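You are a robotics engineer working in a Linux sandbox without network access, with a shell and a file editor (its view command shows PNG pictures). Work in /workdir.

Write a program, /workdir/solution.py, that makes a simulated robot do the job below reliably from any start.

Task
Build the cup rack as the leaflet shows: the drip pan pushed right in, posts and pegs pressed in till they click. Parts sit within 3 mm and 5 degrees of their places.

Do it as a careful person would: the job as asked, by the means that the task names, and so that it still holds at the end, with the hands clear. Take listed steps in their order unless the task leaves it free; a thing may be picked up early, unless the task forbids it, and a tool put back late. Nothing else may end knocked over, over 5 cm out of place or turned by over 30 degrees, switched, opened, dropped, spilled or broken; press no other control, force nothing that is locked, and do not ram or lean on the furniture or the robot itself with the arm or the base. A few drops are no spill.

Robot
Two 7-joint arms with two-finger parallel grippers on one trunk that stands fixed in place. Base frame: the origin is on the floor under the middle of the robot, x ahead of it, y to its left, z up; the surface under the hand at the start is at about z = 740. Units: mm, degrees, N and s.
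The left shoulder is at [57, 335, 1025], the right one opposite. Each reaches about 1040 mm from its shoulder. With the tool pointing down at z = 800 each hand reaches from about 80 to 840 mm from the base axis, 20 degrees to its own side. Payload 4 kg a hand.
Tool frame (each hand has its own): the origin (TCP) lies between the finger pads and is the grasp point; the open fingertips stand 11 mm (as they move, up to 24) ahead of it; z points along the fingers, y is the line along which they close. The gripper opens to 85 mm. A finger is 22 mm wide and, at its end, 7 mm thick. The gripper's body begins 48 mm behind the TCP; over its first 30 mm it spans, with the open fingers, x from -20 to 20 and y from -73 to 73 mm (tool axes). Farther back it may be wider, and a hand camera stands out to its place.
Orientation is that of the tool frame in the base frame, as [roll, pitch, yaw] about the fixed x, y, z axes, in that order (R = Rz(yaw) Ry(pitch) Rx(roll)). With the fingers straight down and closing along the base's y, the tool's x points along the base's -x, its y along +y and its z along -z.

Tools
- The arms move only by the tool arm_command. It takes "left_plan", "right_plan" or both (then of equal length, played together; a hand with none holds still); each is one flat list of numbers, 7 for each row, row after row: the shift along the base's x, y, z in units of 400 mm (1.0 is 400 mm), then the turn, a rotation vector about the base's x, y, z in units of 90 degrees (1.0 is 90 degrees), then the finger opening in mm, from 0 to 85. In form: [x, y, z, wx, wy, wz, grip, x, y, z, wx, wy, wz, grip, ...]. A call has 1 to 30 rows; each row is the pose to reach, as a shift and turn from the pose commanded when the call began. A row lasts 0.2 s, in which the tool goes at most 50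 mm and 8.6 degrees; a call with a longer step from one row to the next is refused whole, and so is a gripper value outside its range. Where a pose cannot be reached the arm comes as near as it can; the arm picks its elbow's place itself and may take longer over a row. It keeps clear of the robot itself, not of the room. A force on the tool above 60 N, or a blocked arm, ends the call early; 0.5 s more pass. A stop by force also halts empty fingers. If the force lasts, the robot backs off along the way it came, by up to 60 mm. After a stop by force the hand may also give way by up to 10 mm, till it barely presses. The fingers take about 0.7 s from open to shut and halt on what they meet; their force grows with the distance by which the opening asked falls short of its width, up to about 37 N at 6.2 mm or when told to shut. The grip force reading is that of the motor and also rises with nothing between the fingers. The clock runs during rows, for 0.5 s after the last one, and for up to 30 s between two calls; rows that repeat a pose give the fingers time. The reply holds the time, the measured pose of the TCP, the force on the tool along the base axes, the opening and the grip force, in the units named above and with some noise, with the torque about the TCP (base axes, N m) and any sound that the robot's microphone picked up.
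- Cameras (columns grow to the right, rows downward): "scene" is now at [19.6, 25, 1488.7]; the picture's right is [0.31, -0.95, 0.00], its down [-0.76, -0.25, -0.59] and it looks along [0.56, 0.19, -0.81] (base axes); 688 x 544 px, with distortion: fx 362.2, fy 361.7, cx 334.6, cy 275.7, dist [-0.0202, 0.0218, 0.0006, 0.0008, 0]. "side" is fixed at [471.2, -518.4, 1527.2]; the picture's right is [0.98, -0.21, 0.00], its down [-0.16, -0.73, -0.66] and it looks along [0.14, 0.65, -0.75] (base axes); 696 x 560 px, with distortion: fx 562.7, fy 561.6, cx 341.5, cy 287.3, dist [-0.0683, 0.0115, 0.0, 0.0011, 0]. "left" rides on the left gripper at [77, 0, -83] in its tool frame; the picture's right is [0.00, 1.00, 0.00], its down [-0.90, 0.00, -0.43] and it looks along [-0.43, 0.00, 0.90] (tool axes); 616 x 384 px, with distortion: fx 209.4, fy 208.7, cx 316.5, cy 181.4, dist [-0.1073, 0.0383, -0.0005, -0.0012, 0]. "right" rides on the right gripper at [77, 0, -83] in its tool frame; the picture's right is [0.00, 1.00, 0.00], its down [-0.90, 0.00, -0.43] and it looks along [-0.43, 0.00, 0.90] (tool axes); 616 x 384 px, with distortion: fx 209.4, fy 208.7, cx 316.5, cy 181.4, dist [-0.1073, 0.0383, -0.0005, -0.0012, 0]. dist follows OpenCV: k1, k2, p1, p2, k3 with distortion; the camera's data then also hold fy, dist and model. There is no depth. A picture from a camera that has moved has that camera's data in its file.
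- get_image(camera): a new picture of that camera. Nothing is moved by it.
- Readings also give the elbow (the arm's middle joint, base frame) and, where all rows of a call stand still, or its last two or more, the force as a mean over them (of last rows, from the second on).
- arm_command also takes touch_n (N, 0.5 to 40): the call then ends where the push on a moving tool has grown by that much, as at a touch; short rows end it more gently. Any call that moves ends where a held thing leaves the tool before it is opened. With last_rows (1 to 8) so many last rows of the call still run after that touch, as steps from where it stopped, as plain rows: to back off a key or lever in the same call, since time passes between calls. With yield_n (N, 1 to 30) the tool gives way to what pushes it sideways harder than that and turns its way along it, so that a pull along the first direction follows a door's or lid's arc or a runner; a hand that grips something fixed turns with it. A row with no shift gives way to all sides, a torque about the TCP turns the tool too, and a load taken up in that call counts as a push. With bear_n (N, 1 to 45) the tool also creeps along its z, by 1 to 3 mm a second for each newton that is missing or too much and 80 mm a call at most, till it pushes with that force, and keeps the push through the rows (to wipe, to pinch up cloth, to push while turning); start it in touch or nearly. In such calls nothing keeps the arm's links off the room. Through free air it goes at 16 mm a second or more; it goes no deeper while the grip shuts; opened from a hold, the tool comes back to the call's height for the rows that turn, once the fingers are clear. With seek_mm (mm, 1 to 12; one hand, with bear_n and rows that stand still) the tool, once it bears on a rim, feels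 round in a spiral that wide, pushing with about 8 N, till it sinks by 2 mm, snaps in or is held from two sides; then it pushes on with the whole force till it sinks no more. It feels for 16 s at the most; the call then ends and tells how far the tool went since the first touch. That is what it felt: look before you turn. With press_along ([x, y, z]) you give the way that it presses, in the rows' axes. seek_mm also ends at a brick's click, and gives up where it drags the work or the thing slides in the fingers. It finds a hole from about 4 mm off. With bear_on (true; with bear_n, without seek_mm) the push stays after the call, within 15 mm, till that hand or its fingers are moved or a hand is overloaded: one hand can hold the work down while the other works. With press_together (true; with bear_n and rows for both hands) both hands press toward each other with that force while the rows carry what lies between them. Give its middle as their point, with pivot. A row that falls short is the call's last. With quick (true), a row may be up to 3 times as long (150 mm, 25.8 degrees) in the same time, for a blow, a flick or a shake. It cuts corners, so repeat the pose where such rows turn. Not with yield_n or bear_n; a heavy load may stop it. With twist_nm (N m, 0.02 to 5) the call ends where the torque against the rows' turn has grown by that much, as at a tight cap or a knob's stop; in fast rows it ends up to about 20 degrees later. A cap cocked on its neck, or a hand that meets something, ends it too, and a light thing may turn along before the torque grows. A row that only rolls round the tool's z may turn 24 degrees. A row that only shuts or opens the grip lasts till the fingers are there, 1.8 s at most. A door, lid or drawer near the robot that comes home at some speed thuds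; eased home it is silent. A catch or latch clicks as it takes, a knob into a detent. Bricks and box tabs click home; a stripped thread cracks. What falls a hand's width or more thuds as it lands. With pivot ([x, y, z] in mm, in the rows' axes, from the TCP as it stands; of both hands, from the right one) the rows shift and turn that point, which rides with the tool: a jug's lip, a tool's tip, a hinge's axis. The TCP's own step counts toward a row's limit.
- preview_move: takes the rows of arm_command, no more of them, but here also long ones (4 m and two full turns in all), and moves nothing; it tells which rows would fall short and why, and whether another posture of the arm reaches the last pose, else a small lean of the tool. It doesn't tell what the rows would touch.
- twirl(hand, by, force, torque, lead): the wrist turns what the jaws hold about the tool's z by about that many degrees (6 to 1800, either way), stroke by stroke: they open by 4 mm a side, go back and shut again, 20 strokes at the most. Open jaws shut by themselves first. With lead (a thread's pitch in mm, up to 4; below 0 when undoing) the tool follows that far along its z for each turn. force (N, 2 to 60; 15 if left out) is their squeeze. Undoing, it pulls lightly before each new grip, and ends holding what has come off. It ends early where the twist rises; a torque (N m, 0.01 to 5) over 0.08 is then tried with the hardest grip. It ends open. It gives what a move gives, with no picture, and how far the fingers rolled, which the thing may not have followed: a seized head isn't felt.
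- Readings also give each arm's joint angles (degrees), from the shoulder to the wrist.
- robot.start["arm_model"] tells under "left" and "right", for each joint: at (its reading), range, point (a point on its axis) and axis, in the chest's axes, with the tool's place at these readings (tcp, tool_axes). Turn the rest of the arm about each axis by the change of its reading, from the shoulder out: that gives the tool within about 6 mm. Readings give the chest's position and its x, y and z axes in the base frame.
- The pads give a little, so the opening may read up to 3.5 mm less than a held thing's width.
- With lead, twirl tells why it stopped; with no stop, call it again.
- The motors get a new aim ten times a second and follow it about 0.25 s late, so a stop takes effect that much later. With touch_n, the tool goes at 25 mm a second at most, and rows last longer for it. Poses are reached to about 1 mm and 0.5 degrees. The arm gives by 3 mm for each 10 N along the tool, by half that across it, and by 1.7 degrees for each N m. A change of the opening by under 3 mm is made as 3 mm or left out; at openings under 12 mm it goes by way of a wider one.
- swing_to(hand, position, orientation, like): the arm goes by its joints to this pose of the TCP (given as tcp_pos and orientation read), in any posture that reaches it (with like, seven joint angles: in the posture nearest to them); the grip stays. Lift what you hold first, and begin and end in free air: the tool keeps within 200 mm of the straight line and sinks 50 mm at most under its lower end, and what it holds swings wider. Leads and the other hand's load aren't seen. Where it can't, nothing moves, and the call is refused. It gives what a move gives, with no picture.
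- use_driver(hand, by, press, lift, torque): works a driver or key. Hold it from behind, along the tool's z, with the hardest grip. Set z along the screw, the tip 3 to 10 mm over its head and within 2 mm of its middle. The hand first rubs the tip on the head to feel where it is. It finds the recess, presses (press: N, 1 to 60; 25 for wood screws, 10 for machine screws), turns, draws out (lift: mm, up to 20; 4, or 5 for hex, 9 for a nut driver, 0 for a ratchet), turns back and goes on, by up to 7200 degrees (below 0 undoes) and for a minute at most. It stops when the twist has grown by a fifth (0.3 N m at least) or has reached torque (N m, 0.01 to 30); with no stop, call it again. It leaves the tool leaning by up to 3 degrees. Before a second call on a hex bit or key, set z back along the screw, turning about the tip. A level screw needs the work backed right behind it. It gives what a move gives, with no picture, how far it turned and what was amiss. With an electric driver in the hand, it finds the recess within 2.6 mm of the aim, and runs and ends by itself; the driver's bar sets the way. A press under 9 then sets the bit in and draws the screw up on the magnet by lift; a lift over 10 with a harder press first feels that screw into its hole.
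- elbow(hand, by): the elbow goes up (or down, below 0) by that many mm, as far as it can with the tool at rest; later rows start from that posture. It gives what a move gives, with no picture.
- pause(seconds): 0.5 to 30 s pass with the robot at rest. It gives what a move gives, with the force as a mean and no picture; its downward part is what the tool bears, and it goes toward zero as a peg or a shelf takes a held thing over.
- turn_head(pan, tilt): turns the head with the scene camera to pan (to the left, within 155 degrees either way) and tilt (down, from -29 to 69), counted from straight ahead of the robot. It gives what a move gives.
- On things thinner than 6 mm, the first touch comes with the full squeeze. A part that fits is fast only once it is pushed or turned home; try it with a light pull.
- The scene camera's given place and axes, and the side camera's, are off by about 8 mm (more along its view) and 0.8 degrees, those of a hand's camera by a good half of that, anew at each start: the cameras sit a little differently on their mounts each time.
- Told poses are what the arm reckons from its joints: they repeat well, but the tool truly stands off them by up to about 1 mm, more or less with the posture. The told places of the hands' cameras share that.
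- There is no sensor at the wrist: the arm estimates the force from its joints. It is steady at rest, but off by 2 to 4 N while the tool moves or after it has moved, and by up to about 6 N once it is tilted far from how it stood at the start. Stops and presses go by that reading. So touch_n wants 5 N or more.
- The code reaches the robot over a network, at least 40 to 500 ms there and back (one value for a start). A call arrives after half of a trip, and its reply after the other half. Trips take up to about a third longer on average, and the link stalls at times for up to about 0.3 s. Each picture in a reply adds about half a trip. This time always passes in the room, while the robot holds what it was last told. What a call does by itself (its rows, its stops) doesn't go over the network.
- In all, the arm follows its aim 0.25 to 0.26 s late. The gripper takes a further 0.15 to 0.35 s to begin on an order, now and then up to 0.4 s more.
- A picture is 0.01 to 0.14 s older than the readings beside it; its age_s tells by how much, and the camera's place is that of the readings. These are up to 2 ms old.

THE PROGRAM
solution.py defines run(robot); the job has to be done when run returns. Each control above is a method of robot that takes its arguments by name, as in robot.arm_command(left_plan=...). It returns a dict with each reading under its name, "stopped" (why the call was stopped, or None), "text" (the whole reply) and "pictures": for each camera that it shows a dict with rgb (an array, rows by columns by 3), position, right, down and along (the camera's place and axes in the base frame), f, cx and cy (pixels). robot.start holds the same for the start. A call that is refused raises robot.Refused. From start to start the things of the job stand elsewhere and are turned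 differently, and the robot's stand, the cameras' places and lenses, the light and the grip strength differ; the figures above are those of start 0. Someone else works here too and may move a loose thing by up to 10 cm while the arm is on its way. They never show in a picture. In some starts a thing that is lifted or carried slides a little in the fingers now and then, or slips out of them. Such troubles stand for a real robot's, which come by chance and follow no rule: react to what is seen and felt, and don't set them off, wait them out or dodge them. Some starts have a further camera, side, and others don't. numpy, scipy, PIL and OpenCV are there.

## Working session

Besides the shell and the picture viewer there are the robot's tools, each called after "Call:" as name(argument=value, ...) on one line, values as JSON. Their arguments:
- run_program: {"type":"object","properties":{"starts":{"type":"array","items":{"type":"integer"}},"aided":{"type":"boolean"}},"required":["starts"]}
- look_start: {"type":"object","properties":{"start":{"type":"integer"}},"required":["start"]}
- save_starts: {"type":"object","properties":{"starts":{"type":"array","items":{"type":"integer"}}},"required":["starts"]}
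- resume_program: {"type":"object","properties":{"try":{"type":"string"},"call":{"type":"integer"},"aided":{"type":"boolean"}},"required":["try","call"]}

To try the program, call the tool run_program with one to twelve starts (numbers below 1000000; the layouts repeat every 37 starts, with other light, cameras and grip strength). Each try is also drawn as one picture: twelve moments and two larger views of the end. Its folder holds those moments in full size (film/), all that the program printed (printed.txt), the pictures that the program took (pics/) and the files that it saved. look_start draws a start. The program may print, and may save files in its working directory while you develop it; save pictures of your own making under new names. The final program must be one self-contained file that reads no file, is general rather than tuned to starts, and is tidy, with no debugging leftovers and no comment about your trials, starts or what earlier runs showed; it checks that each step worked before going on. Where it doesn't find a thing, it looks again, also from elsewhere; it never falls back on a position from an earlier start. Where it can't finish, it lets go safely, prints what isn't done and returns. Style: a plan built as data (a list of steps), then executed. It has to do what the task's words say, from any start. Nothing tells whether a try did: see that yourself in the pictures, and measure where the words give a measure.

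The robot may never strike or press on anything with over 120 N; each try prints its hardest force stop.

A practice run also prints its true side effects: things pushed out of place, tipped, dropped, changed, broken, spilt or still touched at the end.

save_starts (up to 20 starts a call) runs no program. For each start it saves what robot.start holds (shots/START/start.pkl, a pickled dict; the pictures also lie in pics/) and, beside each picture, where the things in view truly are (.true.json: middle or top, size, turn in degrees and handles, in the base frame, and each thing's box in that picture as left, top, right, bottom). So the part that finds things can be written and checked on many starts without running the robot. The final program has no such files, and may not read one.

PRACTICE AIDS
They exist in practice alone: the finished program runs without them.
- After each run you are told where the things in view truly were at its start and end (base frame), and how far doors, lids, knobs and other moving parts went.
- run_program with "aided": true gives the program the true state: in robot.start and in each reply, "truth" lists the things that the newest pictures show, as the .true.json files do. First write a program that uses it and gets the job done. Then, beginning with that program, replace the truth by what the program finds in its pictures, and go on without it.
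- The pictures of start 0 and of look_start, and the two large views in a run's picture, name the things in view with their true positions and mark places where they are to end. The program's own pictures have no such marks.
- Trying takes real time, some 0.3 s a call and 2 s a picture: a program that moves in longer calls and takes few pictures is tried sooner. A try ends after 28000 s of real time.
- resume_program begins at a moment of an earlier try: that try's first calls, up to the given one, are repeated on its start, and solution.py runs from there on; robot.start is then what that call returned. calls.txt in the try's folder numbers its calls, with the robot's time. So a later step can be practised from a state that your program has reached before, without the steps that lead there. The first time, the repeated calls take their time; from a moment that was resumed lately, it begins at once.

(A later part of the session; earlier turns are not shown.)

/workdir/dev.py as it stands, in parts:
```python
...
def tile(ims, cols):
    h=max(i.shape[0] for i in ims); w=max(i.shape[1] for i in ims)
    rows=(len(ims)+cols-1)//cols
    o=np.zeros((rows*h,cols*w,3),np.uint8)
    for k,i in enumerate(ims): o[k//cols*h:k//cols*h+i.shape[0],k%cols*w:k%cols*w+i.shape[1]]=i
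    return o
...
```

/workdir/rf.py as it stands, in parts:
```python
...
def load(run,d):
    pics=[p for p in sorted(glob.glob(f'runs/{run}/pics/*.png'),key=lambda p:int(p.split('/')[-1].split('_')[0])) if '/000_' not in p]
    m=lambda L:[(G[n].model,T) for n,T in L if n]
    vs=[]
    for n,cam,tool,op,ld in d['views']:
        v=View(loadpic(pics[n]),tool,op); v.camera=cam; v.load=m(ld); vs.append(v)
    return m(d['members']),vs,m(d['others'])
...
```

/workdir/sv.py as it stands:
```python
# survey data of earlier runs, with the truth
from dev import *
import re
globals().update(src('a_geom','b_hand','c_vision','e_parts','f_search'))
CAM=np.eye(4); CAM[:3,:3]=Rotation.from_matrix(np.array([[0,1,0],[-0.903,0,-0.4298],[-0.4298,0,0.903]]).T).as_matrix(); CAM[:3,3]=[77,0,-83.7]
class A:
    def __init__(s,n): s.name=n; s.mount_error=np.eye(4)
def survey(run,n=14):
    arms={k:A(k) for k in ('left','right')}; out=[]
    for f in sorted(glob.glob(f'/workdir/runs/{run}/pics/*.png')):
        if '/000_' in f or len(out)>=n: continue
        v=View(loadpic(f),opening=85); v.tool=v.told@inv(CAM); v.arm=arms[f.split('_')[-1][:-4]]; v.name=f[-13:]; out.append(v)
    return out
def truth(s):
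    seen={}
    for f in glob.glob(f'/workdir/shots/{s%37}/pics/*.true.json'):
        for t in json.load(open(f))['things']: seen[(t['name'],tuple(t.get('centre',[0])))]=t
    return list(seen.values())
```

```bash
cd /workdir && cat src/g_bench.py; cat t12.py off.py rf.py; ls runs benches shots | head -100
```

```text
# ----------------------------------------------------------------------------
# What stands where
# ----------------------------------------------------------------------------

KIT = [(TIER, 1), (BASE, 1), (COMB, 1), (PAN, 1), (HOLDER, 1), (BAR, 2), (POST_BLOCK, 1), (DIVIDER, 1), (PEG, 3)]
SURE, LIKELY = 0.62, 0.48       # shares of a model's edges that must be found


class Thing:
    """A part, or a block that holds parts. It moves with its host, if it has one."""

    def __init__(self, kind, T, host=None):
        self.kind, self.pose, self.host = kind, T, host
        self.done = False
        self.failures = collections.Counter()       # added costs of the holds that have failed on it

    @property
    def root(self):
        return self.host.root if self.host else self


def solids(things):
    return [(thing.kind.model, thing.pose) for thing in things]


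def level_frame(T):
    return pose(T[:3, 3])


def cell_of(points):
    cells = ((points[..., :2] - GRID_CORNER) / CELL).round().astype(int)
    return tuple(np.moveaxis(np.clip(cells, 0, np.array(GRID_SIZE) - 1), -1, 0))


def fit_resting(kind, members, views, others=(), slack=0.03, mixups=True):
    """Fits things that rest on the table as one; the first is of this kind and may be mixed up."""
    T = members[0][1]
    fits = []
    for mixup in [np.eye(4)] + (list(kind.mixups) if mixups else []):
        swap = T @ mixup @ inv(T)
        frame = level_frame(swap @ T)
        if kind is PEG and mixup[2, 2] < 0:
            if T[2, 2] > 0.5:
                continue
            swap = turned(np.eye(4), (0, 0, 180), apply(T, kind.model.middle))
        fit = Fit([(m, swap @ U) for m, U in members], views, frame, [5, 5, slack, 0.01, 0.01, 5], (6, 4, 2, 2), others)
        fit.motion = frame @ at(*fit.change[:2], 0, fit.change[5]) @ inv(frame) @ swap
        fit.pose = fit.motion @ T
        fits.append(fit)
    return max(fits, key=lambda fit: fit.score)


class Bench:
    """The table with the things on it."""

    def __init__(self):
        self.things = []
        self.top = np.ones(GRID_SIZE, bool)
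        self.clutter = np.zeros(GRID_SIZE, np.float32)      # heights of all that is not of the kit

    def all(self, kind):
        return [thing for thing in self.things if thing.kind is kind]

    def group(self, thing):
        """The thing's root, and everything that moves with it."""
        return self.riders(thing.root)

    def riders(self, thing):
        """The thing, and everything that sits in it."""
        return [thing] + [rider for t in self.things if t.host is thing for rider in self.riders(t)]

    def shift(self, thing, motion):
        for rider in self.riders(thing):
            rider.pose = motion @ rider.pose

    def near(self, point, skip=()):
        return solids(t for t in self.things if t not in skip and norm((t.pose[:3, 3] - point)[:2]) < 330)

    @staticmethod
    def unpack(kind, T):
        """The things that belong together when one of this kind is found at T."""
        thing = Thing(kind, T)
        if kind is POST_BLOCK:
            return [thing] + [Thing(POST, T @ at(x, y, 4), thing) for x, y in POST_HOLES]
        if kind is DIVIDER and T[2, 2] > 0.9:
            thing.host = Thing(DIVIDER_BLOCK, T @ at(z=-4))
            return [thing, thing.host]
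        return [thing]

    def find(self, kind, views, space, members=None, rough=False):
        """The best place for one more thing of this kind, or None."""
        allowed = self.top.copy()
        for thing in self.things:
            if thing.kind.colour is not None and thing.kind is not POST_BLOCK:
                allowed &= ~footprint(thing.kind.model, thing.pose)
        members = members or (lambda T: solids(self.unpack(kind, T)))

        def tried(T, mixups):
            seen = best_views(views, kind.model, T, 1 if rough else 4)
            return seen and fit_resting(kind, members(T), seen, self.near(T[:3, 3]), 6 if rough else 0.03, mixups)

        guesses = [guess for template in kind.templates for guess in template.search(space, allowed, 14)]
        best = None
        for _, T in sorted(guesses, key=lambda guess: -guess[0]):
            fit = tried(T, False)
            if fit and fit.score > 0.4:
                fit = tried(fit.pose, True)
            if fit and (best is None or fit.score > best.score):
                best = fit
                if best.score > SURE:
                    break
        if best is None or best.score < LIKELY:
            return None
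        return best.pose

    def take_stock(self, views, space, wanted=KIT, rough=False):
        """Looks for the kit's things that are not known yet."""
        for kind, count in wanted:
            while len(self.all(kind)) < count:
                T = self.find(kind, views, space, rough=rough)
                if T is None:
                    break
                self.things += self.unpack(kind, T)
                note("found", kind.name, T[:3, 3], yaw_of(T), T[2, :3])

    def refit(self, thing, views, play, others=()):
        """Fits a thing that sits in a host with some play (mm, degrees)."""
        centre = thing.pose @ pose(thing.kind.model.middle)
        spread = [play[0]] * 2 + [play[0] / 10] + [play[1]] * 3
        return Fit(solids([thing]), views, centre, spread, (4, 3, 2, 2), self.near(centre[:3, 3], [thing]) + list(others))

    def update(self, views):
        """Checks that the known things are still there, and looks for all others."""
        space = colour_space(views, 36)
        self.top = table_top(space)
        for root in [thing for thing in self.things if not thing.host]:
            group = self.group(root)
            seen = best_views(views, root.kind.model, root.pose, 4)
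            fit = seen and fit_resting(root.kind, solids(group), seen, self.near(root.pose[:3, 3], group), mixups=False)
            note("check", root.kind.name, fit and fit.score, fit and fit.change)
            if fit and fit.score > LIKELY:
                self.shift(root, fit.motion)
                continue
            self.things = [thing for thing in self.things if thing not in group]
            if len(group) > 1 and root.kind.colour is not None:
                T = self.find(root.kind, views, space, lambda T: [(m, T @ inv(root.pose) @ U) for m, U in solids(group)])
                if T is not None:
                    self.things += group
                    self.shift(root, T @ inv(root.pose))
        for thing in [thing for thing in self.things if thing.host and not thing.done]:
            fit = self.refit(thing, best_views(views, thing.kind.model, thing.pose, 4), (0.5, 0.5))
            note("check rider", thing.kind.name, fit.score, fit.change)
            if fit.score < 0.4:
                self.things.remove(thing)
        self.take_stock(views, space)
        self.map_clutter(space)

    def map_clutter(self, space):
        """Whatever hides the wood from all sides and is not of the kit is taken to be in the way."""
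        blocked = (space[WOOD] < 0.12) | (space.sum(axis=0) < 0.3)
        heights = np.cumprod(blocked | np.roll(blocked, -1, axis=0), axis=0).sum(axis=0) * LAYER
        heights = cv2.morphologyEx(heights.astype(np.float32), cv2.MORPH_OPEN, np.ones((2, 2)))
        for thing in self.things:
            heights[footprint(thing.kind.model, thing.pose, 10)] = 0
        heights[np.cumsum(self.top, axis=0) == 0] = 0       # nothing stands before the table or beside it
        heights[(np.cumsum(self.top, axis=0) <= 4) | (np.cumsum(self.top[:, ::-1], axis=1)[:, ::-1] <= 4)
                & (heights < 60)] = 0
        self.clutter = heights

    def heights(self, skip=()):
        heights = self.clutter.copy()
        for thing in self.things:
            if thing not in skip:
                for piece in thing.kind.model.pieces:
                    under = footprint(piece, thing.pose)
                    heights[under] = np.maximum(heights[under], apply(thing.pose, piece.corners)[:, 2].max() - TABLE)
        return heights

    def cloud(self, skip=()):
        """Points on everything that the hand must keep clear of."""
        rim = self.clutter - cv2.erode(self.clutter, np.ones((3, 3)))
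        points = [apply(t.pose, t.kind.model.skin) for t in self.things if t not in skip]
        for drop in np.arange(0, 280, 14):
            cells = np.argwhere(rim > drop) if drop else 2 * np.argwhere(self.clutter[::2, ::2] > 0)
            points.append(np.c_[GRID_CORNER + CELL * cells, TABLE + self.clutter[tuple(cells.T)] - drop])
        return np.vstack(points)
from off import *
G=src('a_geom','b_hand','c_vision','d_arm','e_parts','f_search','g_bench','h_routes','i_work','j_plan'); 
import off; off.__dict__.update(G); globals().update(G)
off.NAMES={'cup rack base':BASE,'upper tier':TIER,'drip pan':PAN,'chopstick holder':HOLDER,'saucer comb':COMB,'carrying bar':BAR}
off.KINDS={k.name:k for k in (BASE,PAN,COMB,HOLDER,DIVIDER,POST,TIER,PEG,BAR,POST_BLOCK,DIVIDER_BLOCK)}
G['note']=lambda *a:None
class W(Worker):
    def __init__(s,k): s.arms=arms_of(k); s.bench=bench_of(k); s.out=[]
    def make_way(s,a): pass
    def pick(s,arm,thing,grip): arm.load=thing; thing.host=None; s.out.append(f'{thing.kind.name.split()[-1][:4]}:{arm.name[0]}{lean_of(thing.pose@grip.pose):.0f}')
    def set_down(s,arm,grip,place): arm.load.pose=place; s.out[-1]+='>'
    def fit_in(s,arm,grip,step,host,seat): t=arm.load; t.pose=host.pose@seat; t.host=host; t.done=True; s.out[-1]+=f'/{lean_of(t.pose@grip.pose):.0f}({s.c:.0f})'
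    def plan(s,step): r=Worker.plan(s,step); s.c=r[0].cost; return r
if __name__=='__main__':
  for k in map(int,sys.argv[1:]):
    w=W(k); t=time.time()
    for st in PLAN:
        try: w.do(st)
        except Setback as e: w.out.append('FAIL '+str(e)); break
    print(k,f'{time.time()-t:.0f}s',' '.join(w.out),flush=True)
"""offline planning on benches made from the truth"""
from sv import *
import time
G=src('a_geom','b_hand','c_vision','d_arm','e_parts','f_search','g_bench','h_routes'); globals().update(G)
NAMES={'cup rack base':BASE,'upper tier':TIER,'drip pan':PAN,'chopstick holder':HOLDER,'saucer comb':COMB,'carrying bar':BAR}
KINDS={k.name:k for k in (BASE,PAN,COMB,HOLDER,DIVIDER,POST,TIER,PEG,BAR,POST_BLOCK,DIVIDER_BLOCK)}
class R: pass
def arms_of(s):
    r=R(); r.start=pickle.load(open(f'shots/{s}/start.pkl','rb')); return [Arm(r,n) for n in ('left','right')]
def bench_of(s):
    b=Bench()
    if os.path.exists(f'benches/{s}.pkl'):
        ths,b.top,b.clutter=pickle.load(open(f'benches/{s}.pkl','rb'))
        b.things=[Thing(KINDS[n],T) for n,T,h in ths]
        for t,(n,T,h) in zip(b.things,ths): t.host=b.things[h] if h is not None else None
        return b
    b.top[:30]=False; b.top[:,-12:]=False
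    tr=truth(s); posts=[t for t in tr if t['name']=='rack post']
    for t in tr:
        c=t.get('centre'); 
        if t['name'] in NAMES:
            k=NAMES[t['name']]; b.things.append(Thing(k,at(c[0],c[1],740,t['yaw'])))
        if t['name']=='divider': b.things+=b.unpack(DIVIDER,at(c[0],c[1],744,t['yaw']))
        if t['name']=='cup peg': b.things.append(Thing(PEG,at(c[0],c[1],740,t['yaw']+90)@PEG.rests[0 if t['tilt'] else 1]))
    c=np.mean([t['centre'] for t in posts],0); b.things+=b.unpack(POST_BLOCK,at(c[0],c[1],740,posts[0]['yaw']+180)@at(0,-22))
    b.clutter[215:]=280
    return b
if __name__=='__main__':
    ims=[]
    for s in range(37):
        b=bench_of(s); arms=arms_of(s); t=time.time(); sites=rack_sites(b,arms); 
        print(s,round(time.time()-t,1),[(round(c),*P[:2,3].round().astype(int).tolist(),round(yaw_of(P))) for c,P in sites[:3]])
        im=np.zeros((*GRID_SIZE,3),np.uint8); im[b.top]=60; im[b.heights()>0]=200
        if sites:
            P=sites[0][1]
            for m,T,c in ((BASE.model,P,(255,0,0)),(HOLDER.model,P@HOLDER_SEAT,(255,0,255)),(PAN.model,P@pose(PAN_WAY)@PAN_SEAT,(0,200,255))):
                f=footprint(m,T); im[f]=im[f]//2+np.array(c)//2
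        im=im[::-1,::-1][10:,:320].copy(); cv2.putText(im,str(s),(3,14),0,.5,(0,255,255),2); ims.append(im)
    cv2.imwrite('v/a.png',tile(ims,6))
"""rf.py RUN call[,call..] : overlays of the fits made after those calls (red before, yellow after)"""
from dev import *
G=src('a_geom','b_hand','c_vision','d_arm','e_parts','f_search','g_bench'); globals().update(G)
def fits(run):
    f=open(f'runs/{run}/fits.pkl','rb'); out=[]
    while True:
        try: out.append(pickle.load(f))
        except EOFError: return out
def load(run,d):
    pics=[p for p in sorted(glob.glob(f'runs/{run}/pics/*.png'),key=lambda p:int(p.split('/')[-1].split('_')[0])) if '/000_' not in p]
    m=lambda L:[(G[n].model,T) for n,T in L if n]
    vs=[]
    for n,cam,tool,op,ld in d['views']:
        v=View(loadpic(pics[n]),tool,op); v.camera=cam; v.load=m(ld); vs.append(v)
    return m(d['members']),vs,m(d['others'])
def draw(v,members,motion,others,label,size=620):
    uv=[np.vstack([v.project(apply(M@T,v.edge_points(m,M@T,[(a,M@U) for a,U in members if U is not T]+others)[0])) for m,T in members]) for M in (np.eye(4),motion)]
    if not len(uv[1]): return overlay(v.rgb,[],size,label=label,box=[(0,0),(616,384)])
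    return overlay(v.rgb,uv,size,25,label,cols=((0,0,255),(0,255,255)))
if __name__=='__main__':
    run=sys.argv[1]; calls=list(map(int,sys.argv[2].split(','))); ims=[]
    for d in fits(run):
        if d['call'] in calls:
            me,vs,ot=load(run,d); ims.append(draw(vs[-1],me,d['motion'],ot,f"#{d['call']} {d['members'][0][0]} {d['score']:.2f}",int(sys.argv[3]) if len(sys.argv)>3 else 500))
    cv2.imwrite('v/a.png',tile(ims,3 if len(ims)>4 else 2))
benches:
0.pkl
1.pkl
2.pkl
3.pkl
4.pkl
5.pkl

runs:
003_start0
004_start0
005_start0
006_start0
007_start0
007_start1
007_start2
007_start3
007_start4
007_start5
008_start0
008_start2
009_start0
009_start2
010_start0
010_start2
010_start4
010_start5

shots:
0
1
10
11
12
13
14
15
16
17
18
19
2
20
21
22
23
24
25
26
27
28
29
3
30
31
32
33
34
35
36
37
38
39
4
5
6
7
8
9
```

View /workdir/start0/pics/000_side.png

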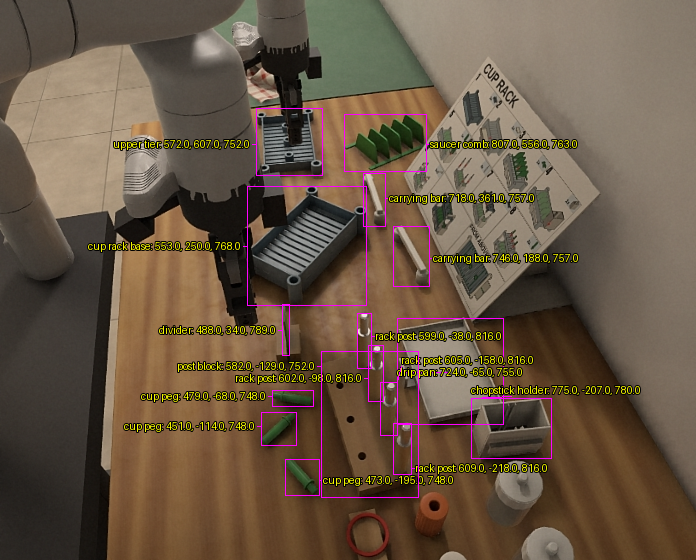

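```bash
cd /workdir && ls -la v | head -60; ls runs/010_start5 runs/010_start5/film; tail -n 130 runs/010_start5/log.txt | cut -c1-220
```

```text
total 8812
drwxr-xr-x 2 agent agent    4096 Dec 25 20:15 .
drwxr-xr-x 9 agent agent    4096 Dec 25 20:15 ..
-rw-r--r-- 1 agent agent 1520695 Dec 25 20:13 a.png
-rw-r--r-- 1 agent agent 2827427 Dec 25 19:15 b.png
-rw-r--r-- 1 agent agent 4654730 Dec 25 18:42 c.png
-rw-r--r-- 1 agent agent     442 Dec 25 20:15 d1.txt
runs/010_start5:
calls.txt
film
film.png
fits.pkl
log.txt
pics
printed.txt
solution.py

runs/010_start5/film:
00_0s.png
01_36s.png
02_60s.png
03_86s.png
04_116s.png
05_149s.png
06_206s.png
07_256s.png
08_328s.png
09_407s.png
10_523s.png
11_612s.png
#205 360s hold post 0.62 [-0.0 0.1 -0.0 -0.1 -0.3 -0.0] 0.64 [-1.7 0.2 1.5 -0.1 0.3 0.0] 12.50
#205 360s vantage [361.3 345.3 306.3 423.0 398.8 289.6 337.3 268.0 0.0 0.0 410.4 311.6 246.9 245.1 296.9]
#206 364s travel right [403.0 51.1 958.5] 28.84 (0.79 0.51) [57.1 31.9 15.8 80.3 -9.3 69.1 17.8]
#207 364s hold post 0.65 [-0.1 0.0 -0.0 0.0 0.0 0.0] 0.68 [-1.7 0.1 1.6 0.1 0.6 -0.0] 12.50
#207 364s locate base 0.80 [-0.3 1.1 -0.0 -0.0 -0.0 -0.5]
#208 366s lower [0.3 0.2 0.1] [0.2 -0.6 -0.4]
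#209 366s hold post 0.73 [-0.0 0.0 -0.0 0.0 0.3 0.0] 0.75 [-1.4 0.2 1.5 0.2 0.9 -0.0] 12.50
#209 366s locate base 0.81 [0.1 -0.0 0.0 0.0 0.0 0.0]
#211 369s lower [0.3 -0.3 -1.5] [-0.8 0.4 4.7]
#212 371s   ! None {'heard': 'snap'}
#212 371s press -2.10 [-0.6 -1.9 2.1] [-5.2 -2.9 30.6] snap
#215 375s seated 0.78 [-0.2 -0.4 0.0 -0.6 0.2 -0.0]
#215 375s    truth cup rack base [-0.6 -0.3 28.0] -0.19 0 [740.0, 796.0]
#215 375s    truth rack post [106.8 58.3 108.0] 179.81 0 [776.0, 920.0]
#215 375s    truth rack post [-109.0 57.2 108.0] 179.81 0 [776.0, 920.0]
#215 375s    truth rack post [106.9 -58.2 108.0] -179.19 0 [776.0, 920.0]
#215 375s leg post 13.93 right [1.9 1.9 133.6] 16.00 11
#216 379s travel right [593.2 -282.5 937.6] 21.05 (0.61 0.27) [-5.4 44.5 -8.6 62.7 -5.6 84.1 134.7]
#217 379s locate post 0.89 [-0.5 1.0 0.0 0.0 0.0 0.1]
#217 379s   own 0.72 [0.1 0.1 0.0 -0.0 0.0 0.0]
#219 383s lower [0.2 0.0 0.8] [-0.4 0.0 -0.8]
#220 384s grip 12.50 [-0.2 0.1 -0.8] 41.00
#222 385s hold post 0.52 [-0.1 -0.0 -0.0 -0.0 -0.2 -0.0] 0.64 [-0.6 0.2 -0.5 -0.1 0.1 0.0] 12.50
#222 385s vantage [172.6 323.1 0.0 89.3 83.0 234.2 295.2 342.2 0.0 0.0 54.8 90.9 159.9 274.1 311.7]
#223 390s travel right [222.3 167.9 960.2] 107.16 (1.12 0.12) [50.7 36.3 -21.0 76.5 -4.0 70.4 95.5]
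#224 390s hold post 0.73 [0.0 0.0 0.0 0.0 0.0 0.0] 0.73 [0.4 0.1 -0.4 0.1 -0.1 0.0] 12.50
#224 390s locate base 0.70 [-0.7 1.0 0.0 -0.0 -0.0 0.2]
#225 392s lower [-0.7 -0.6 0.2] [-0.6 0.4 0.1]
#226 392s hold post 0.75 [-0.0 0.0 -0.0 0.0 -0.0 0.0] 0.74 [0.3 0.1 -0.4 0.1 -0.1 0.0] 12.50
#226 392s locate base 0.74 [-0.3 -0.6 0.0 -0.0 -0.0 0.1]
#228 395s lower [0.0 -0.2 -0.7] [-0.8 -1.6 2.2]
#229 398s   ! None {'heard': 'snap'}
#229 398s press -1.72 [-0.1 -0.4 1.7] [-1.4 -7.2 29.8] snap
#232 401s seated 0.74 [-0.3 0.0 0.0 0.0 -0.2 -0.0]
#232 401s    truth cup rack base [-0.4 -0.6 28.0] -0.46 0 [740.0, 796.0]
#232 401s    truth rack post [108.2 58.0 108.0] 179.54 0 [776.0, 920.0]
#232 401s    truth rack post [-107.7 57.9 108.0] 179.54 0 [776.0, 920.0]
#232 401s    truth rack post [107.8 -58.5 108.0] -179.46 0 [776.0, 920.0]
#232 401s    truth rack post [-108.1 -58.6 108.0] 150.54 0 [776.0, 920.0]
#232 401s leg upper tier 0.85 left [5.3 -0.0 31.4] 16.00 0
#233 407s travel right [330.0 -620.0 1080.0] 127.66 (0.33 0.25) [-20.9 12.6 33.7 87.6 -6.9 82.1 145.0]
#235 415s travel left [506.0 525.1 831.4] 0 (1.27 0.26) [-36.6 39.5 -4.2 95.3 -17.6 48.6 -71.6]
#236 415s locate upper tier 0.65 [0.7 -0.0 -0.0 -0.0 -0.0 -0.1]
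#238 419s lower [0.3 -0.6 0.3] [-2.1 -0.6 1.8]
#239 420s grip 19.10 [-1.4 0.0 1.5] 39.90
#241 421s hold upper tier 0.56 [0.3 0.1 -0.0 -0.0 0.2 0.1] 0.62 [0.3 0.2 -0.6 0.0 -0.1 0.0] 19.10
#241 421s vantage [30.4 0.0 66.6 15.8 14.9 43.6 0.0 0.0 0.0 8.2 17.1 14.7 11.6 0.0 0.0]
#242 427s travel left [385.9 226.0 1008.6] 9.44 (0.37 0.30) [-9.5 24.7 -43.6 92.0 16.2 86.7 -4.7]
#243 427s hold upper tier 0.56 [-0.1 -0.1 -0.0 0.0 0.0 -0.1] 0.60 [-0.1 -0.1 -0.4 -0.0 -0.1 -0.1] 19.10
#243 427s locate base 0.66 [0.6 -0.2 -0.0 -0.0 0.0 0.3]
#244 430s travel left [346.6 156.5 981.9] 93.44 (0.60 0.40) [1.0 26.2 -44.3 95.9 14.7 81.9 -16.8]
#245 431s lower [-0.3 -0.0 -0.2] [-0.4 0.5 -1.2]
#246 431s hold upper tier 0.55 [-0.0 -0.0 -0.0 -0.0 0.0 0.0] 0.59 [-0.1 -0.1 -0.5 -0.1 -0.1 0.0] 19.10
#248 435s lower [0.1 -0.2 -0.2] [0.1 -0.7 0.0]
#249 437s press 0.09 [-0.0 -0.1 -0.1] [-0.8 1.2 7.7] None
#252 441s seated 0.64 [-0.7 -0.4 0.3 0.2 -0.0 -0.2]
#252 441s    truth cup rack base [-1.0 -0.8 28.0] -0.76 0 [740.0, 796.0]
#252 441s    truth upper tier [-1.0 -0.8 153.0] 0.24 0 [881.0, 905.0]
#252 441s leg peg 15.09 right [19.3 0.0 64.6] 47.00 11
#253 446s travel left [330.0 620.0 1080.0] 0 (0.24 0.22) [-68.8 13.9 -28.1 86.1 6.7 81.8 130.3]
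#254 449s travel right [453.2 -293.1 825.5] 0 (0.57 0.23) [-18.3 46.2 10.3 107.4 -51.8 68.1 158.0]
#255 449s locate peg 0.69 [1.7 0.5 -0.0 0.0 0.0 -0.3]
#257 452s lower [-0.1 -0.7 0.0] [-0.2 0.1 0.5]
#258 454s grip 12.80 [-0.2 0.0 1.0] 40.90
#260 455s hold peg 0.70 [-0.0 -0.0 -0.0 0.0 -3.2 -0.0] 0.76 [-3.7 0.0 3.3 0.1 0.5 -0.1] 12.80
#260 455s vantage [729.5 701.5 600.0 496.1 647.9 634.6 608.3 549.4 0.0 254.9 259.6 432.6 595.8 450.8 459.3]
#262 464s travel right [402.0 110.0 996.1] 55.54 (0.70 0.29) [59.9 41.3 52.7 86.8 -72.0 91.0 -57.2]
#263 464s hold peg 0.61 [0.0 -0.0 0.0 0.0 -0.1 -0.0] 0.65 [-3.2 0.1 3.1 0.0 3.4 -0.2] 12.80
#263 464s locate upper tier 0.74 [-1.8 0.7 0.0 -0.0 -0.0 -0.1]
#263 464s   own 0.79 [-0.2 0.1 0.0 0.3 0.0 -0.0]
#264 466s lower [0.1 0.5 0.4] [1.3 0.3 1.4]
#265 466s hold peg 0.63 [0.0 -0.0 0.0 0.0 -0.1 -0.0] 0.68 [-2.9 0.0 3.2 0.1 2.7 -0.1] 12.80
#265 466s locate upper tier 0.68 [0.0 -0.1 0.1 -0.0 -0.0 -0.1]
#265 466s   own 0.73 [-0.1 -0.0 0.0 -0.1 -0.2 0.1]
#267 469s   ! stopped in row 4 (right hand): touch 
#267 469s lower [-0.2 -0.2 -4.6] [-0.8 0.1 0.4]
#268 471s   ! None {'heard': 'snap'}
#268 471s press -1.72 [-1.0 -0.0 1.7] [-2.2 -3.2 25.2] snap
#271 474s seated 0.62 [0.3 0.9 -0.0 -0.4 0.6 -0.0]
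#271 474s    truth cup rack base [0.8 -0.4 28.0] -0.61 0 [740.0, 796.0]
#271 474s    truth cup peg [61.8 0.5 179.0] -17.61 0 [887.0, 951.0]
#271 474s leg peg 18.02 left [20.7 0.0 58.0] 33.00 3
#272 482s travel right [330.0 -620.0 1080.0] 6.40 (0.41 0.46) [-25.0 12.0 28.0 87.8 -5.5 81.5 142.9]
#273 488s travel left [437.8 -185.5 827.3] 84.23 (0.95 0.39) [64.2 42.5 9.5 100.1 26.9 7.0 -43.2]
#274 488s locate peg 0.64 [1.0 -1.5 0.0 -0.0 -0.0 -0.0]
#276 492s lower [-0.1 -0.5 0.5] [-1.0 0.6 1.0]
#277 493s grip 12.80 [-1.3 0.5 1.4] 40.90
#279 494s hold peg 0.43 [0.0 -0.1 0.0 0.0 -1.3 -0.0] 0.60 [-4.9 -0.2 4.5 0.2 1.4 -0.0] 12.80
#279 494s vantage [758.5 717.5 706.1 708.3 401.4 214.0 436.2 583.1 0.0 557.9 488.3 0.0 0.0 0.0 193.4]
#280 501s travel left [354.6 182.6 987.5] 96.57 (0.47 0.07) [-9.9 34.3 1.3 104.2 -40.3 92.3 -28.2]
#281 501s hold peg 0.59 [-0.0 0.0 0.0 -0.0 -0.5 0.0] 0.61 [-0.9 0.0 1.6 -0.0 -0.3 0.0] 12.80
#281 501s locate upper tier 0.50 [1.2 -1.4 0.0 0.0 0.0 -0.0]
#281 501s   own 0.52 [-0.1 -0.2 0.0 -0.2 0.0 0.1]
#282 503s lower [-0.1 0.4 -0.1] [-3.7 1.6 1.2]
#283 503s hold peg 0.61 [-0.0 0.0 0.0 -0.0 -0.2 0.0] 0.64 [-0.7 -0.0 1.8 -0.0 -0.5 0.1] 12.80
#283 503s locate upper tier 0.56 [0.1 -0.4 0.0 -0.0 0.0 -0.2]
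#283 503s   own 0.59 [-0.2 0.2 0.0 0.2 0.0 0.3]
#285 505s   ! stopped in row 3 (left hand): touch 
#285 505s lower [-0.3 0.1 -13.7] [-3.3 2.1 2.8]
#286 523s   ! stopped in row 3 (left hand): it sank and bears again, or is held from two sides; the commanded pose is now the measured one {'the left tool went since the first touch': [-3.5, -3.2, -19.0], 'heard': 'snap'
#286 523s press -5.92 [3.1 2.8 5.9] [-3.3 2.7 4.1] snap
#289 526s seated 0.49 [-0.5 0.7 0.0 0.2 -0.5 0.0]
#289 526s    truth cup rack base [-1.2 0.4 28.0] -0.40 0 [740.0, 796.0]
#289 526s    truth cup peg [-0.9 1.8 179.0] 80.60 1 [887.0, 951.0]
#289 526s    truth cup peg [58.4 1.8 179.0] -18.40 0 [887.0, 951.0]
#289 526s leg peg 1000.00 right [0.0 0.0 62.5] 93.00 0
#289 526s SETBACK there is no way to bring the peg to its place
#312 553s check carrying bar 0.68 [-0.1 0.1 -0.0 -0.0 -0.0 -0.1]
#312 553s check carrying bar 0.67 [-0.3 0.0 -0.0 -0.0 -0.0 -0.1]
#312 553s check post block 0.87 [-0.0 -0.5 -0.0 0.0 -0.0 -0.1]
#312 553s check divider block 0.71 [-0.3 0.9 -0.0 -0.0 0.0 -0.8]
#312 553s check peg 0.72 [-0.2 -0.2 -0.0 0.0 -0.0 0.1]
#312 553s check base 0.63 [0.1 1.3 0.0 -0.0 0.0 -0.3]
#312 553s leg peg 1000.00 right [0.0 0.0 62.5] 93.00 0
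#312 553s SETBACK there is no way to bring the peg to its place
#334 584s check carrying bar 0.69 [-0.1 -0.2 -0.0 -0.0 -0.0 0.0]
#334 584s check carrying bar 0.67 [-0.1 -0.2 -0.0 -0.0 -0.0 -0.0]
#334 584s check post block 0.86 [0.0 -0.1 -0.0 -0.0 -0.0 0.0]
#334 584s check divider block 0.71 [-0.1 -0.2 -0.0 -0.0 0.0 0.2]
#334 584s check peg 0.70 [-0.1 0.1 -0.0 0.0 -0.0 0.2]
#334 584s check base 0.63 [0.0 -0.1 0.0 -0.0 0.0 0.0]
#334 584s leg peg 1000.00 right [0.0 0.0 62.5] 93.00 0
#334 584s SETBACK there is no way to bring the peg to its place
#356 612s check carrying bar 0.69 [0.0 -0.1 -0.0 -0.0 -0.0 0.0]
#356 612s check carrying bar 0.67 [-0.1 -0.1 -0.0 -0.0 -0.0 0.0]
#356 612s check post block 0.87 [-0.1 0.1 -0.0 -0.0 0.0 -0.0]
#356 612s check divider block 0.71 [0.0 0.1 -0.0 -0.0 0.0 -0.0]
#356 612s check peg 0.72 [0.1 0.0 -0.0 0.0 -0.0 -0.3]
#356 612s check base 0.64 [-0.1 0.1 -0.0 -0.0 0.0 -0.0]
#356 612s end 618.82
```

```bash
cd /workdir && cat dev.py sv.py | head -120; python3 -c "
import json
t=json.load(open('shots/0/pics/000_scene.true.json'))
print(type(t)); 
ts=t['things'] if isinstance(t,dict) else t
for x in ts: print({k:v for k,v in x.items() if k!='box'})
" | cut -c1-400; ls shots/0 shots/0/pics
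```

```text
"""development helpers"""
import json, glob, os, sys, pickle, numpy as np, cv2
def src(*names):
    g = {}
    for n in names: exec(compile(open(f'/workdir/src/{n}.py').read(), n, 'exec'), g)
    return g
def loadpic(f):
    f = f[:-4] if f.endswith('.png') else f
    c = json.load(open(f+'.json'))
    for k in ('position','right','down','along','dist'): c[k]=np.array(c[k],float)
    c['rgb']=cv2.imread(f+'.png')[:,:,::-1].copy()
    return c
def tile(ims, cols):
    h=max(i.shape[0] for i in ims); w=max(i.shape[1] for i in ims)
    rows=(len(ims)+cols-1)//cols
    o=np.zeros((rows*h,cols*w,3),np.uint8)
    for k,i in enumerate(ims): o[k//cols*h:k//cols*h+i.shape[0],k%cols*w:k%cols*w+i.shape[1]]=i
    return o
def overlay(rgb, uvs, size=600, pad=12, label='', flip=True, cols=((0,0,255),(255,0,255),(0,255,255),(255,255,0)), box=None):
    allp=np.vstack([u for u in uvs if len(u)]) if box is None else np.array(box,float)
    H,W=rgb.shape[:2]
    lo=np.maximum(allp.min(0)-pad,0).astype(int); hi=np.minimum(allp.max(0)+pad,[W,H]).astype(int)
    sc=size/max(hi-lo)
    im=cv2.resize(np.ascontiguousarray(rgb[lo[1]:hi[1],lo[0]:hi[0],::-1]),None,fx=sc,fy=sc,interpolation=cv2.INTER_CUBIC)
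    for u,c in zip(uvs,cols):
        for p in u:
            q=((p-lo+0.5)*sc-0.5)*16
            cv2.circle(im,(int(q[0]),int(q[1])),14,c,-1,cv2.LINE_AA,4)
    if flip: im=im[::-1,::-1].copy()
    cv2.putText(im,label,(4,16),0,0.5,(255,255,255),1,cv2.LINE_AA)
    return im
# survey data of earlier runs, with the truth
from dev import *
import re
globals().update(src('a_geom','b_hand','c_vision','e_parts','f_search'))
CAM=np.eye(4); CAM[:3,:3]=Rotation.from_matrix(np.array([[0,1,0],[-0.903,0,-0.4298],[-0.4298,0,0.903]]).T).as_matrix(); CAM[:3,3]=[77,0,-83.7]
class A:
    def __init__(s,n): s.name=n; s.mount_error=np.eye(4)
def survey(run,n=14):
    arms={k:A(k) for k in ('left','right')}; out=[]
    for f in sorted(glob.glob(f'/workdir/runs/{run}/pics/*.png')):
        if '/000_' in f or len(out)>=n: continue
        v=View(loadpic(f),opening=85); v.tool=v.told@inv(CAM); v.arm=arms[f.split('_')[-1][:-4]]; v.name=f[-13:]; out.append(v)
    return out
def truth(s):
    seen={}
    for f in glob.glob(f'/workdir/shots/{s%37}/pics/*.true.json'):
        for t in json.load(open(f))['things']: seen[(t['name'],tuple(t.get('centre',[0])))]=t
    return list(seen.values())
<class 'dict'>
{'name': 'cup rack base', 'centre': [553.0, 250.0, 768.0], 'size': [240.0, 140.0, 56.0], 'yaw': -135.0, 'tilt': 0, 'foot_top_z': [740.0, 796.0]}
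{'name': 'drip pan', 'centre': [724.0, -65.0, 755.0], 'size': [173.0, 138.0, 30.0], 'yaw': -90.0, 'tilt': 0, 'foot_top_z': [740.0, 770.0]}
{'name': 'saucer comb', 'centre': [807.0, 556.0, 763.0], 'size': [189.0, 107.0, 46.0], 'yaw': 22.0, 'tilt': 0, 'foot_top_z': [740.0, 786.0]}
{'name': 'chopstick holder', 'centre': [775.0, -207.0, 780.0], 'size': [54.0, 86.0, 80.0], 'yaw': 83.0, 'tilt': 0, 'foot_top_z': [740.0, 820.0]}
{'name': 'divider', 'centre': [488.0, 34.0, 789.0], 'size': [39.0, 3.0, 90.0], 'yaw': -97.0, 'tilt': 0, 'foot_top_z': [744.0, 834.0]}
{'name': 'upper tier', 'centre': [572.0, 607.0, 752.0], 'size': [239.0, 139.0, 24.0], 'yaw': 85.0, 'tilt': 0, 'foot_top_z': [740.0, 764.0]}
{'name': 'carrying bar', 'centre': [718.0, 361.0, 757.0], 'size': [23.0, 139.0, 34.0], 'yaw': 178.0, 'tilt': 0, 'foot_top_z': [740.0, 774.0]}
{'name': 'carrying bar', 'centre': [746.0, 188.0, 757.0], 'size': [23.0, 139.0, 34.0], 'yaw': 5.0, 'tilt': 0, 'foot_top_z': [740.0, 774.0]}
{'name': 'rack post', 'centre': [599.0, -38.0, 816.0], 'size': [19.0, 19.0, 144.0], 'yaw': 93.0, 'tilt': 0, 'foot_top_z': [744.0, 888.0]}
{'name': 'rack post', 'centre': [602.0, -98.0, 816.0], 'size': [19.0, 19.0, 144.0], 'yaw': 93.0, 'tilt': 0, 'foot_top_z': [744.0, 888.0]}
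{'name': 'rack post', 'centre': [605.0, -158.0, 816.0], 'size': [19.0, 19.0, 144.0], 'yaw': 93.0, 'tilt': 0, 'foot_top_z': [744.0, 888.0]}
{'name': 'rack post', 'centre': [609.0, -218.0, 816.0], 'size': [19.0, 19.0, 144.0], 'yaw': 93.0, 'tilt': 0, 'foot_top_z': [744.0, 888.0]}
{'name': 'cup peg', 'centre': [479.0, -68.0, 748.0], 'size': [18.0, 18.0, 64.0], 'yaw': 54.0, 'tilt': 93, 'foot_top_z': [736.0, 760.0]}
{'name': 'cup peg', 'centre': [451.0, -114.0, 748.0], 'size': [18.0, 18.0, 64.0], 'yaw': 139.0, 'tilt': 93, 'foot_top_z': [736.0, 760.0]}
{'name': 'cup peg', 'centre': [473.0, -195.0, 748.0], 'size': [18.0, 18.0, 64.0], 'yaw': -166.0, 'tilt': 93, 'foot_top_z': [736.0, 760.0]}
{'name': 'post block', 'centre': [582.0, -129.0, 752.0], 'size': [216.0, 84.0, 24.0], 'yaw': -87.0, 'tilt': 0, 'foot_top_z': [740.0, 764.0]}
shots/0:
pics
start.pkl

shots/0/pics:
000_left.json
000_left.png
000_left.true.json
000_right.json
000_right.png
000_right.true.json
000_scene.json
000_scene.png
000_scene.true.json
000_side.json
000_side.png
000_side.true.json
```

```bash
cd /workdir && python3 -c "
from sv import *
import collections
for s in range(37):
    tr=truth(s); d=collections.defaultdict(list)
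    for t in tr:
        if 'centre' in t: d[t['name']].append(t)
    f=lambda n:' '.join('(%d,%d,%d)'%(t['centre'][0],t['centre'][1],t['yaw']) for t in d[n])
    print(s,'pegs',[t['tilt'] for t in d['cup peg']],'base',f('cup rack base'),'pan',f('drip pan'),'comb',f('saucer comb'),'hold',f('chopstick holder'),'tier',f('upper tier'),'blk',f('post block'), [t['name'] for t in tr if t.get('tilt',0)>1 and t['name']!='cup peg'])
"; ls runs/007_start3/pics | head -40
```

```text
0 pegs [93, 93, 93] base (553,250,-135) pan (724,-65,-90) comb (807,556,22) hold (775,-207,83) tier (572,607,85) blk (582,-129,-87) []
1 pegs [93, 93, 93] base (600,213,-85) pan (724,-115,-90) comb (780,559,161) hold (878,-246,-50) tier (400,452,168) blk (582,-145,-92) []
2 pegs [93, 0, 93] base (611,203,-92) pan (740,-113,-92) comb (677,448,96) hold (789,-265,-92) tier (473,494,93) blk (588,-155,-90) []
3 pegs [93, 0, 93] base (617,81,-90) pan (724,-215,-90) comb (804,427,-119) hold (712,-361,-68) tier (536,460,73) blk  []
4 pegs [93, 93, 93] base (699,129,-92) pan (782,-171,-89) comb (867,525,-119) hold (841,-312,-83) tier (643,445,91) blk (619,-190,-90) []
5 pegs [93, 93, 93] base (513,169,4) pan (724,-165,-90) comb (877,392,176) hold (756,-312,-85) tier (509,520,117) blk (569,-190,-90) []
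6 pegs [93, 93, 93] base (480,190,153) pan (712,-130,-93) comb (856,511,-179) hold (891,-203,-75) tier (538,436,-165) blk (565,-174,-91) []
7 pegs [93, 93, 93] base (619,195,-90) pan (740,-109,-99) comb (658,446,-87) hold (764,-262,-102) tier (488,470,90) blk (588,-143,-94) []
8 pegs [93, 93, 93] base (528,260,-3) pan (774,-65,-90) comb (853,579,-179) hold (743,-213,-105) tier (602,504,71) blk (619,-90,-90) []
9 pegs [93, 93, 93] base (594,253,-2) pan (724,-65,-90) comb (838,529,-103) hold (813,-198,-94) tier (522,518,-72) blk (587,-89,-89) []
10 pegs [93, 93, 93] base (522,247,-140) pan (712,-56,-90) comb (825,574,32) hold (738,-199,-96) tier (502,599,-47) blk (572,-122,-85) []
11 pegs [93, 93, 93] base (559,194,-143) pan (724,-115,-90) comb (817,559,-44) hold (724,-261,-106) tier (527,513,57) blk  []
12 pegs [93, 93, 93] base (576,195,-14) pan (724,-115,-90) comb (833,546,-95) hold (760,-250,-94) tier (539,450,-57) blk (580,-179,-86) []
13 pegs [93, 93, 93] base (515,151,-178) pan (765,-120,-92) comb (733,580,89) hold (796,-266,-101) tier (512,412,107) blk  []
14 pegs [93, 93, 93] base (714,255,-97) pan (790,-93,1) comb (848,587,2) hold (744,-218,-92) tier (591,555,-34) blk (545,-128,-122) []
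15 pegs [93, 0, 93] base (612,201,-91) pan (724,-115,-90) comb (801,532,-1) hold (888,-155,94) tier (541,538,71) blk (591,-162,-88) []
16 pegs [93, 93, 93] base (640,139,-91) pan (713,-138,-89) comb (768,478,145) hold (740,-318,88) tier (489,460,-154) blk  []
17 pegs [93, 93, 93] base (432,177,-170) pan (822,-119,-87) comb (813,532,32) hold (635,-180,-109) tier (538,486,56) blk (521,-140,-93) []
18 pegs [93, 93, 93] base (576,133,-3) pan (700,-228,-91) comb (815,460,82) hold (931,-209,27) tier (561,421,36) blk  []
19 pegs [93, 93, 93] base (544,203,56) pan (722,-107,-91) comb (676,593,-72) hold (774,-266,-79) tier (402,512,129) blk (580,-140,-87) []
20 pegs [93, 93, 93] base (533,282,-94) pan (749,-76,8) comb (870,566,180) hold (834,-235,-76) tier (569,555,-3) blk (583,-110,-97) []
21 pegs [93, 93, 93] base (612,227,-100) pan (682,-94,-96) comb (760,565,49) hold (832,-171,-87) tier (501,477,1) blk (529,-182,-98) []
22 pegs [93, 0, 93] base (576,142,41) pan (786,-188,-95) comb (817,507,44) hold (482,-265,168) tier (562,488,-63) blk (619,-190,-90) []
23 pegs [93, 0, 93] base (447,250,-115) pan (770,-127,147) comb (720,631,-143) hold (374,-49,21) tier (469,534,89) blk  []
24 pegs [0, 93, 93] base (579,215,90) pan (809,-124,-86) comb (895,522,179) hold (758,-262,-90) tier (559,487,-141) blk (637,-157,-90) []
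25 pegs [93, 93, 93] base (496,228,-47) pan (773,-126,-89) comb (841,578,-122) hold (721,-272,-87) tier (632,548,93) blk (569,-140,-90) []
26 pegs [93, 93, 93] base (582,147,-104) pan (761,-149,179) comb (754,492,171) hold (726,-308,-124) tier (490,457,65) blk  []
27 pegs [93, 93, 93] base (629,205,-91) pan (724,-115,-90) comb (871,473,-173) hold (721,-276,-87) tier (547,521,65) blk (558,-158,-109) []
28 pegs [93, 93, 93] base (546,196,-36) pan (843,-150,7) comb (809,538,-68) hold (672,-269,-86) tier (537,491,-107) blk (569,-140,-90) []
29 pegs [93, 93, 93] base (474,268,-7) pan (750,-53,-87) comb (771,489,-89) hold (785,-219,-96) tier (588,591,73) blk  []
30 pegs [93, 93, 0] base (449,153,125) pan (737,-246,-105) comb (774,464,-81) hold (445,-208,132) tier (516,448,-21) blk (581,-270,-87) []
31 pegs [93, 93, 93] base (407,238,171) pan (760,-117,-96) comb (828,522,-1) hold (713,-263,-86) tier (534,525,82) blk (591,-161,-86) []
32 pegs [93, 93, 93] base (529,187,-155) pan (745,-120,-86) comb (686,555,-73) hold (712,-266,-90) tier (418,438,-14) blk (575,-173,-84) []
33 pegs [93, 93, 93] base (534,194,-144) pan (701,-111,-93) comb (794,510,-72) hold (865,-290,59) tier (466,478,19) blk  []
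34 pegs [93, 0, 93] base (511,134,-154) pan (820,-200,-96) comb (826,480,141) hold (400,-122,49) tier (453,423,-56) blk  []
35 pegs [93, 93, 93] base (474,-3,46) pan (736,-348,-14) comb (820,334,71) hold (689,-121,-172) tier (499,277,-85) blk (569,-340,-90) []
36 pegs [93, 93, 93] base (624,283,-89) pan (838,-38,-180) comb (745,674,81) hold (731,-175,-89) tier (464,583,67) blk  []
000_left.json
000_left.png
000_right.json
000_right.png
000_scene.json
000_scene.png
000_side.json
000_side.png
002_left.json
002_left.png
003_right.json
003_right.png
006_left.json
006_left.png
007_right.json
007_right.png
009_left.json
009_left.png
010_right.json
010_right.png
013_left.json
013_left.png
014_right.json
014_right.png
016_left.json
016_left.png
017_right.json
017_right.png
020_left.json
020_left.png
021_right.json
021_right.png
023_left.json
023_left.png
024_right.json
024_right.png
```

View /workdir/runs/010_start5/film.png

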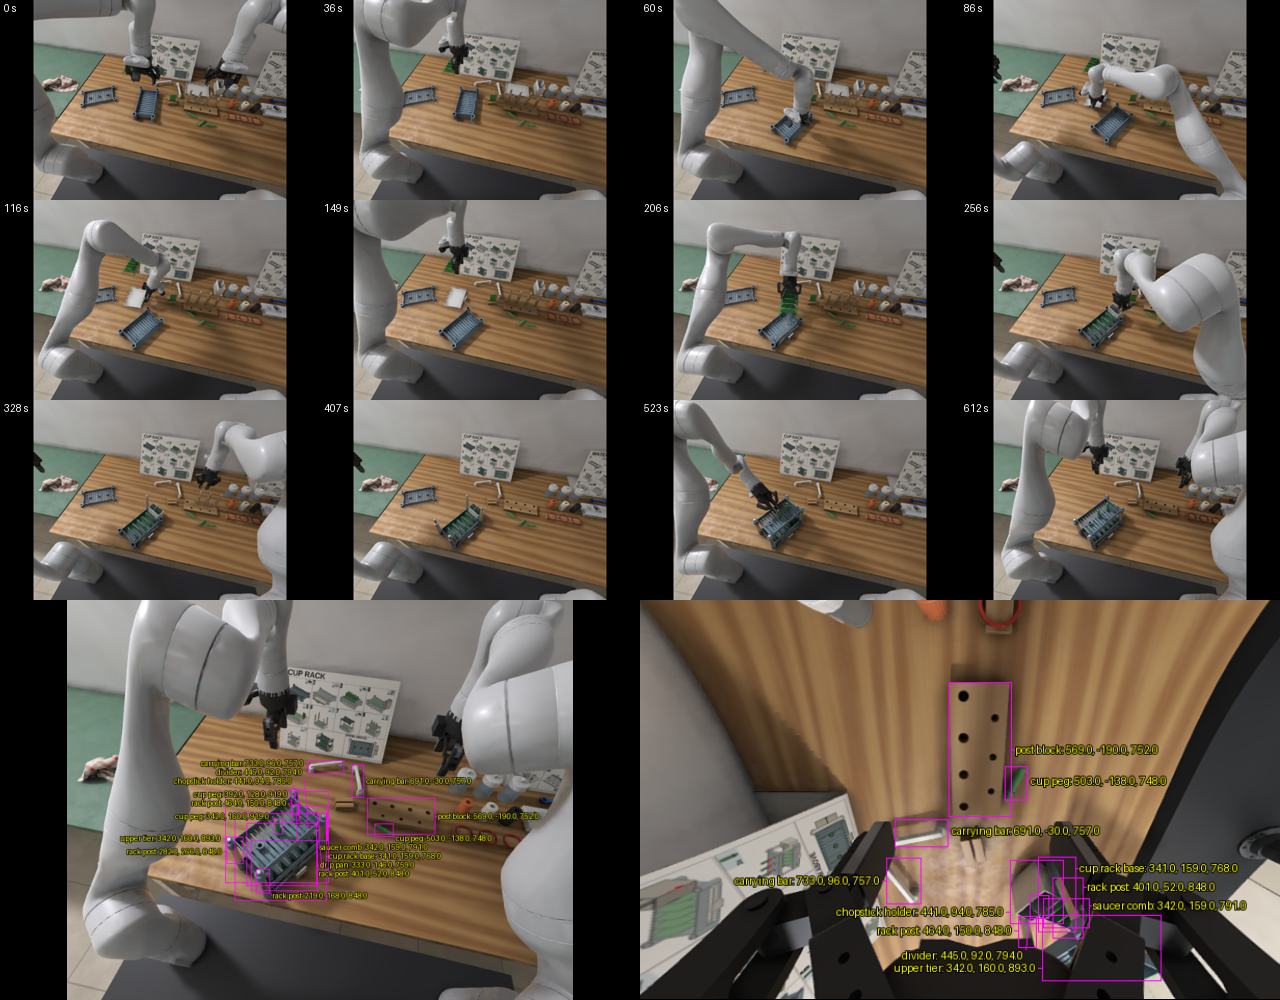

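```bash
cd /workdir && python3 -c "
import cv2,glob
ims=[cv2.imread(f'shots/{s}/pics/000_scene.png') for s in (5,)]
import numpy as np
from dev import *
fs=sorted(glob.glob('runs/004_start0/pics/*.png'))+sorted(glob.glob('runs/003_start0/pics/*.png'))
print(len(fs))
cv2.imwrite('v/a.png',tile([cv2.putText(cv2.resize(cv2.imread(f),(308,192)),f[5:9]+f[-14:-4],(3,12),0,.45,(0,255,255),1) for f in fs[:36]],6))
"
```

```text
26
```

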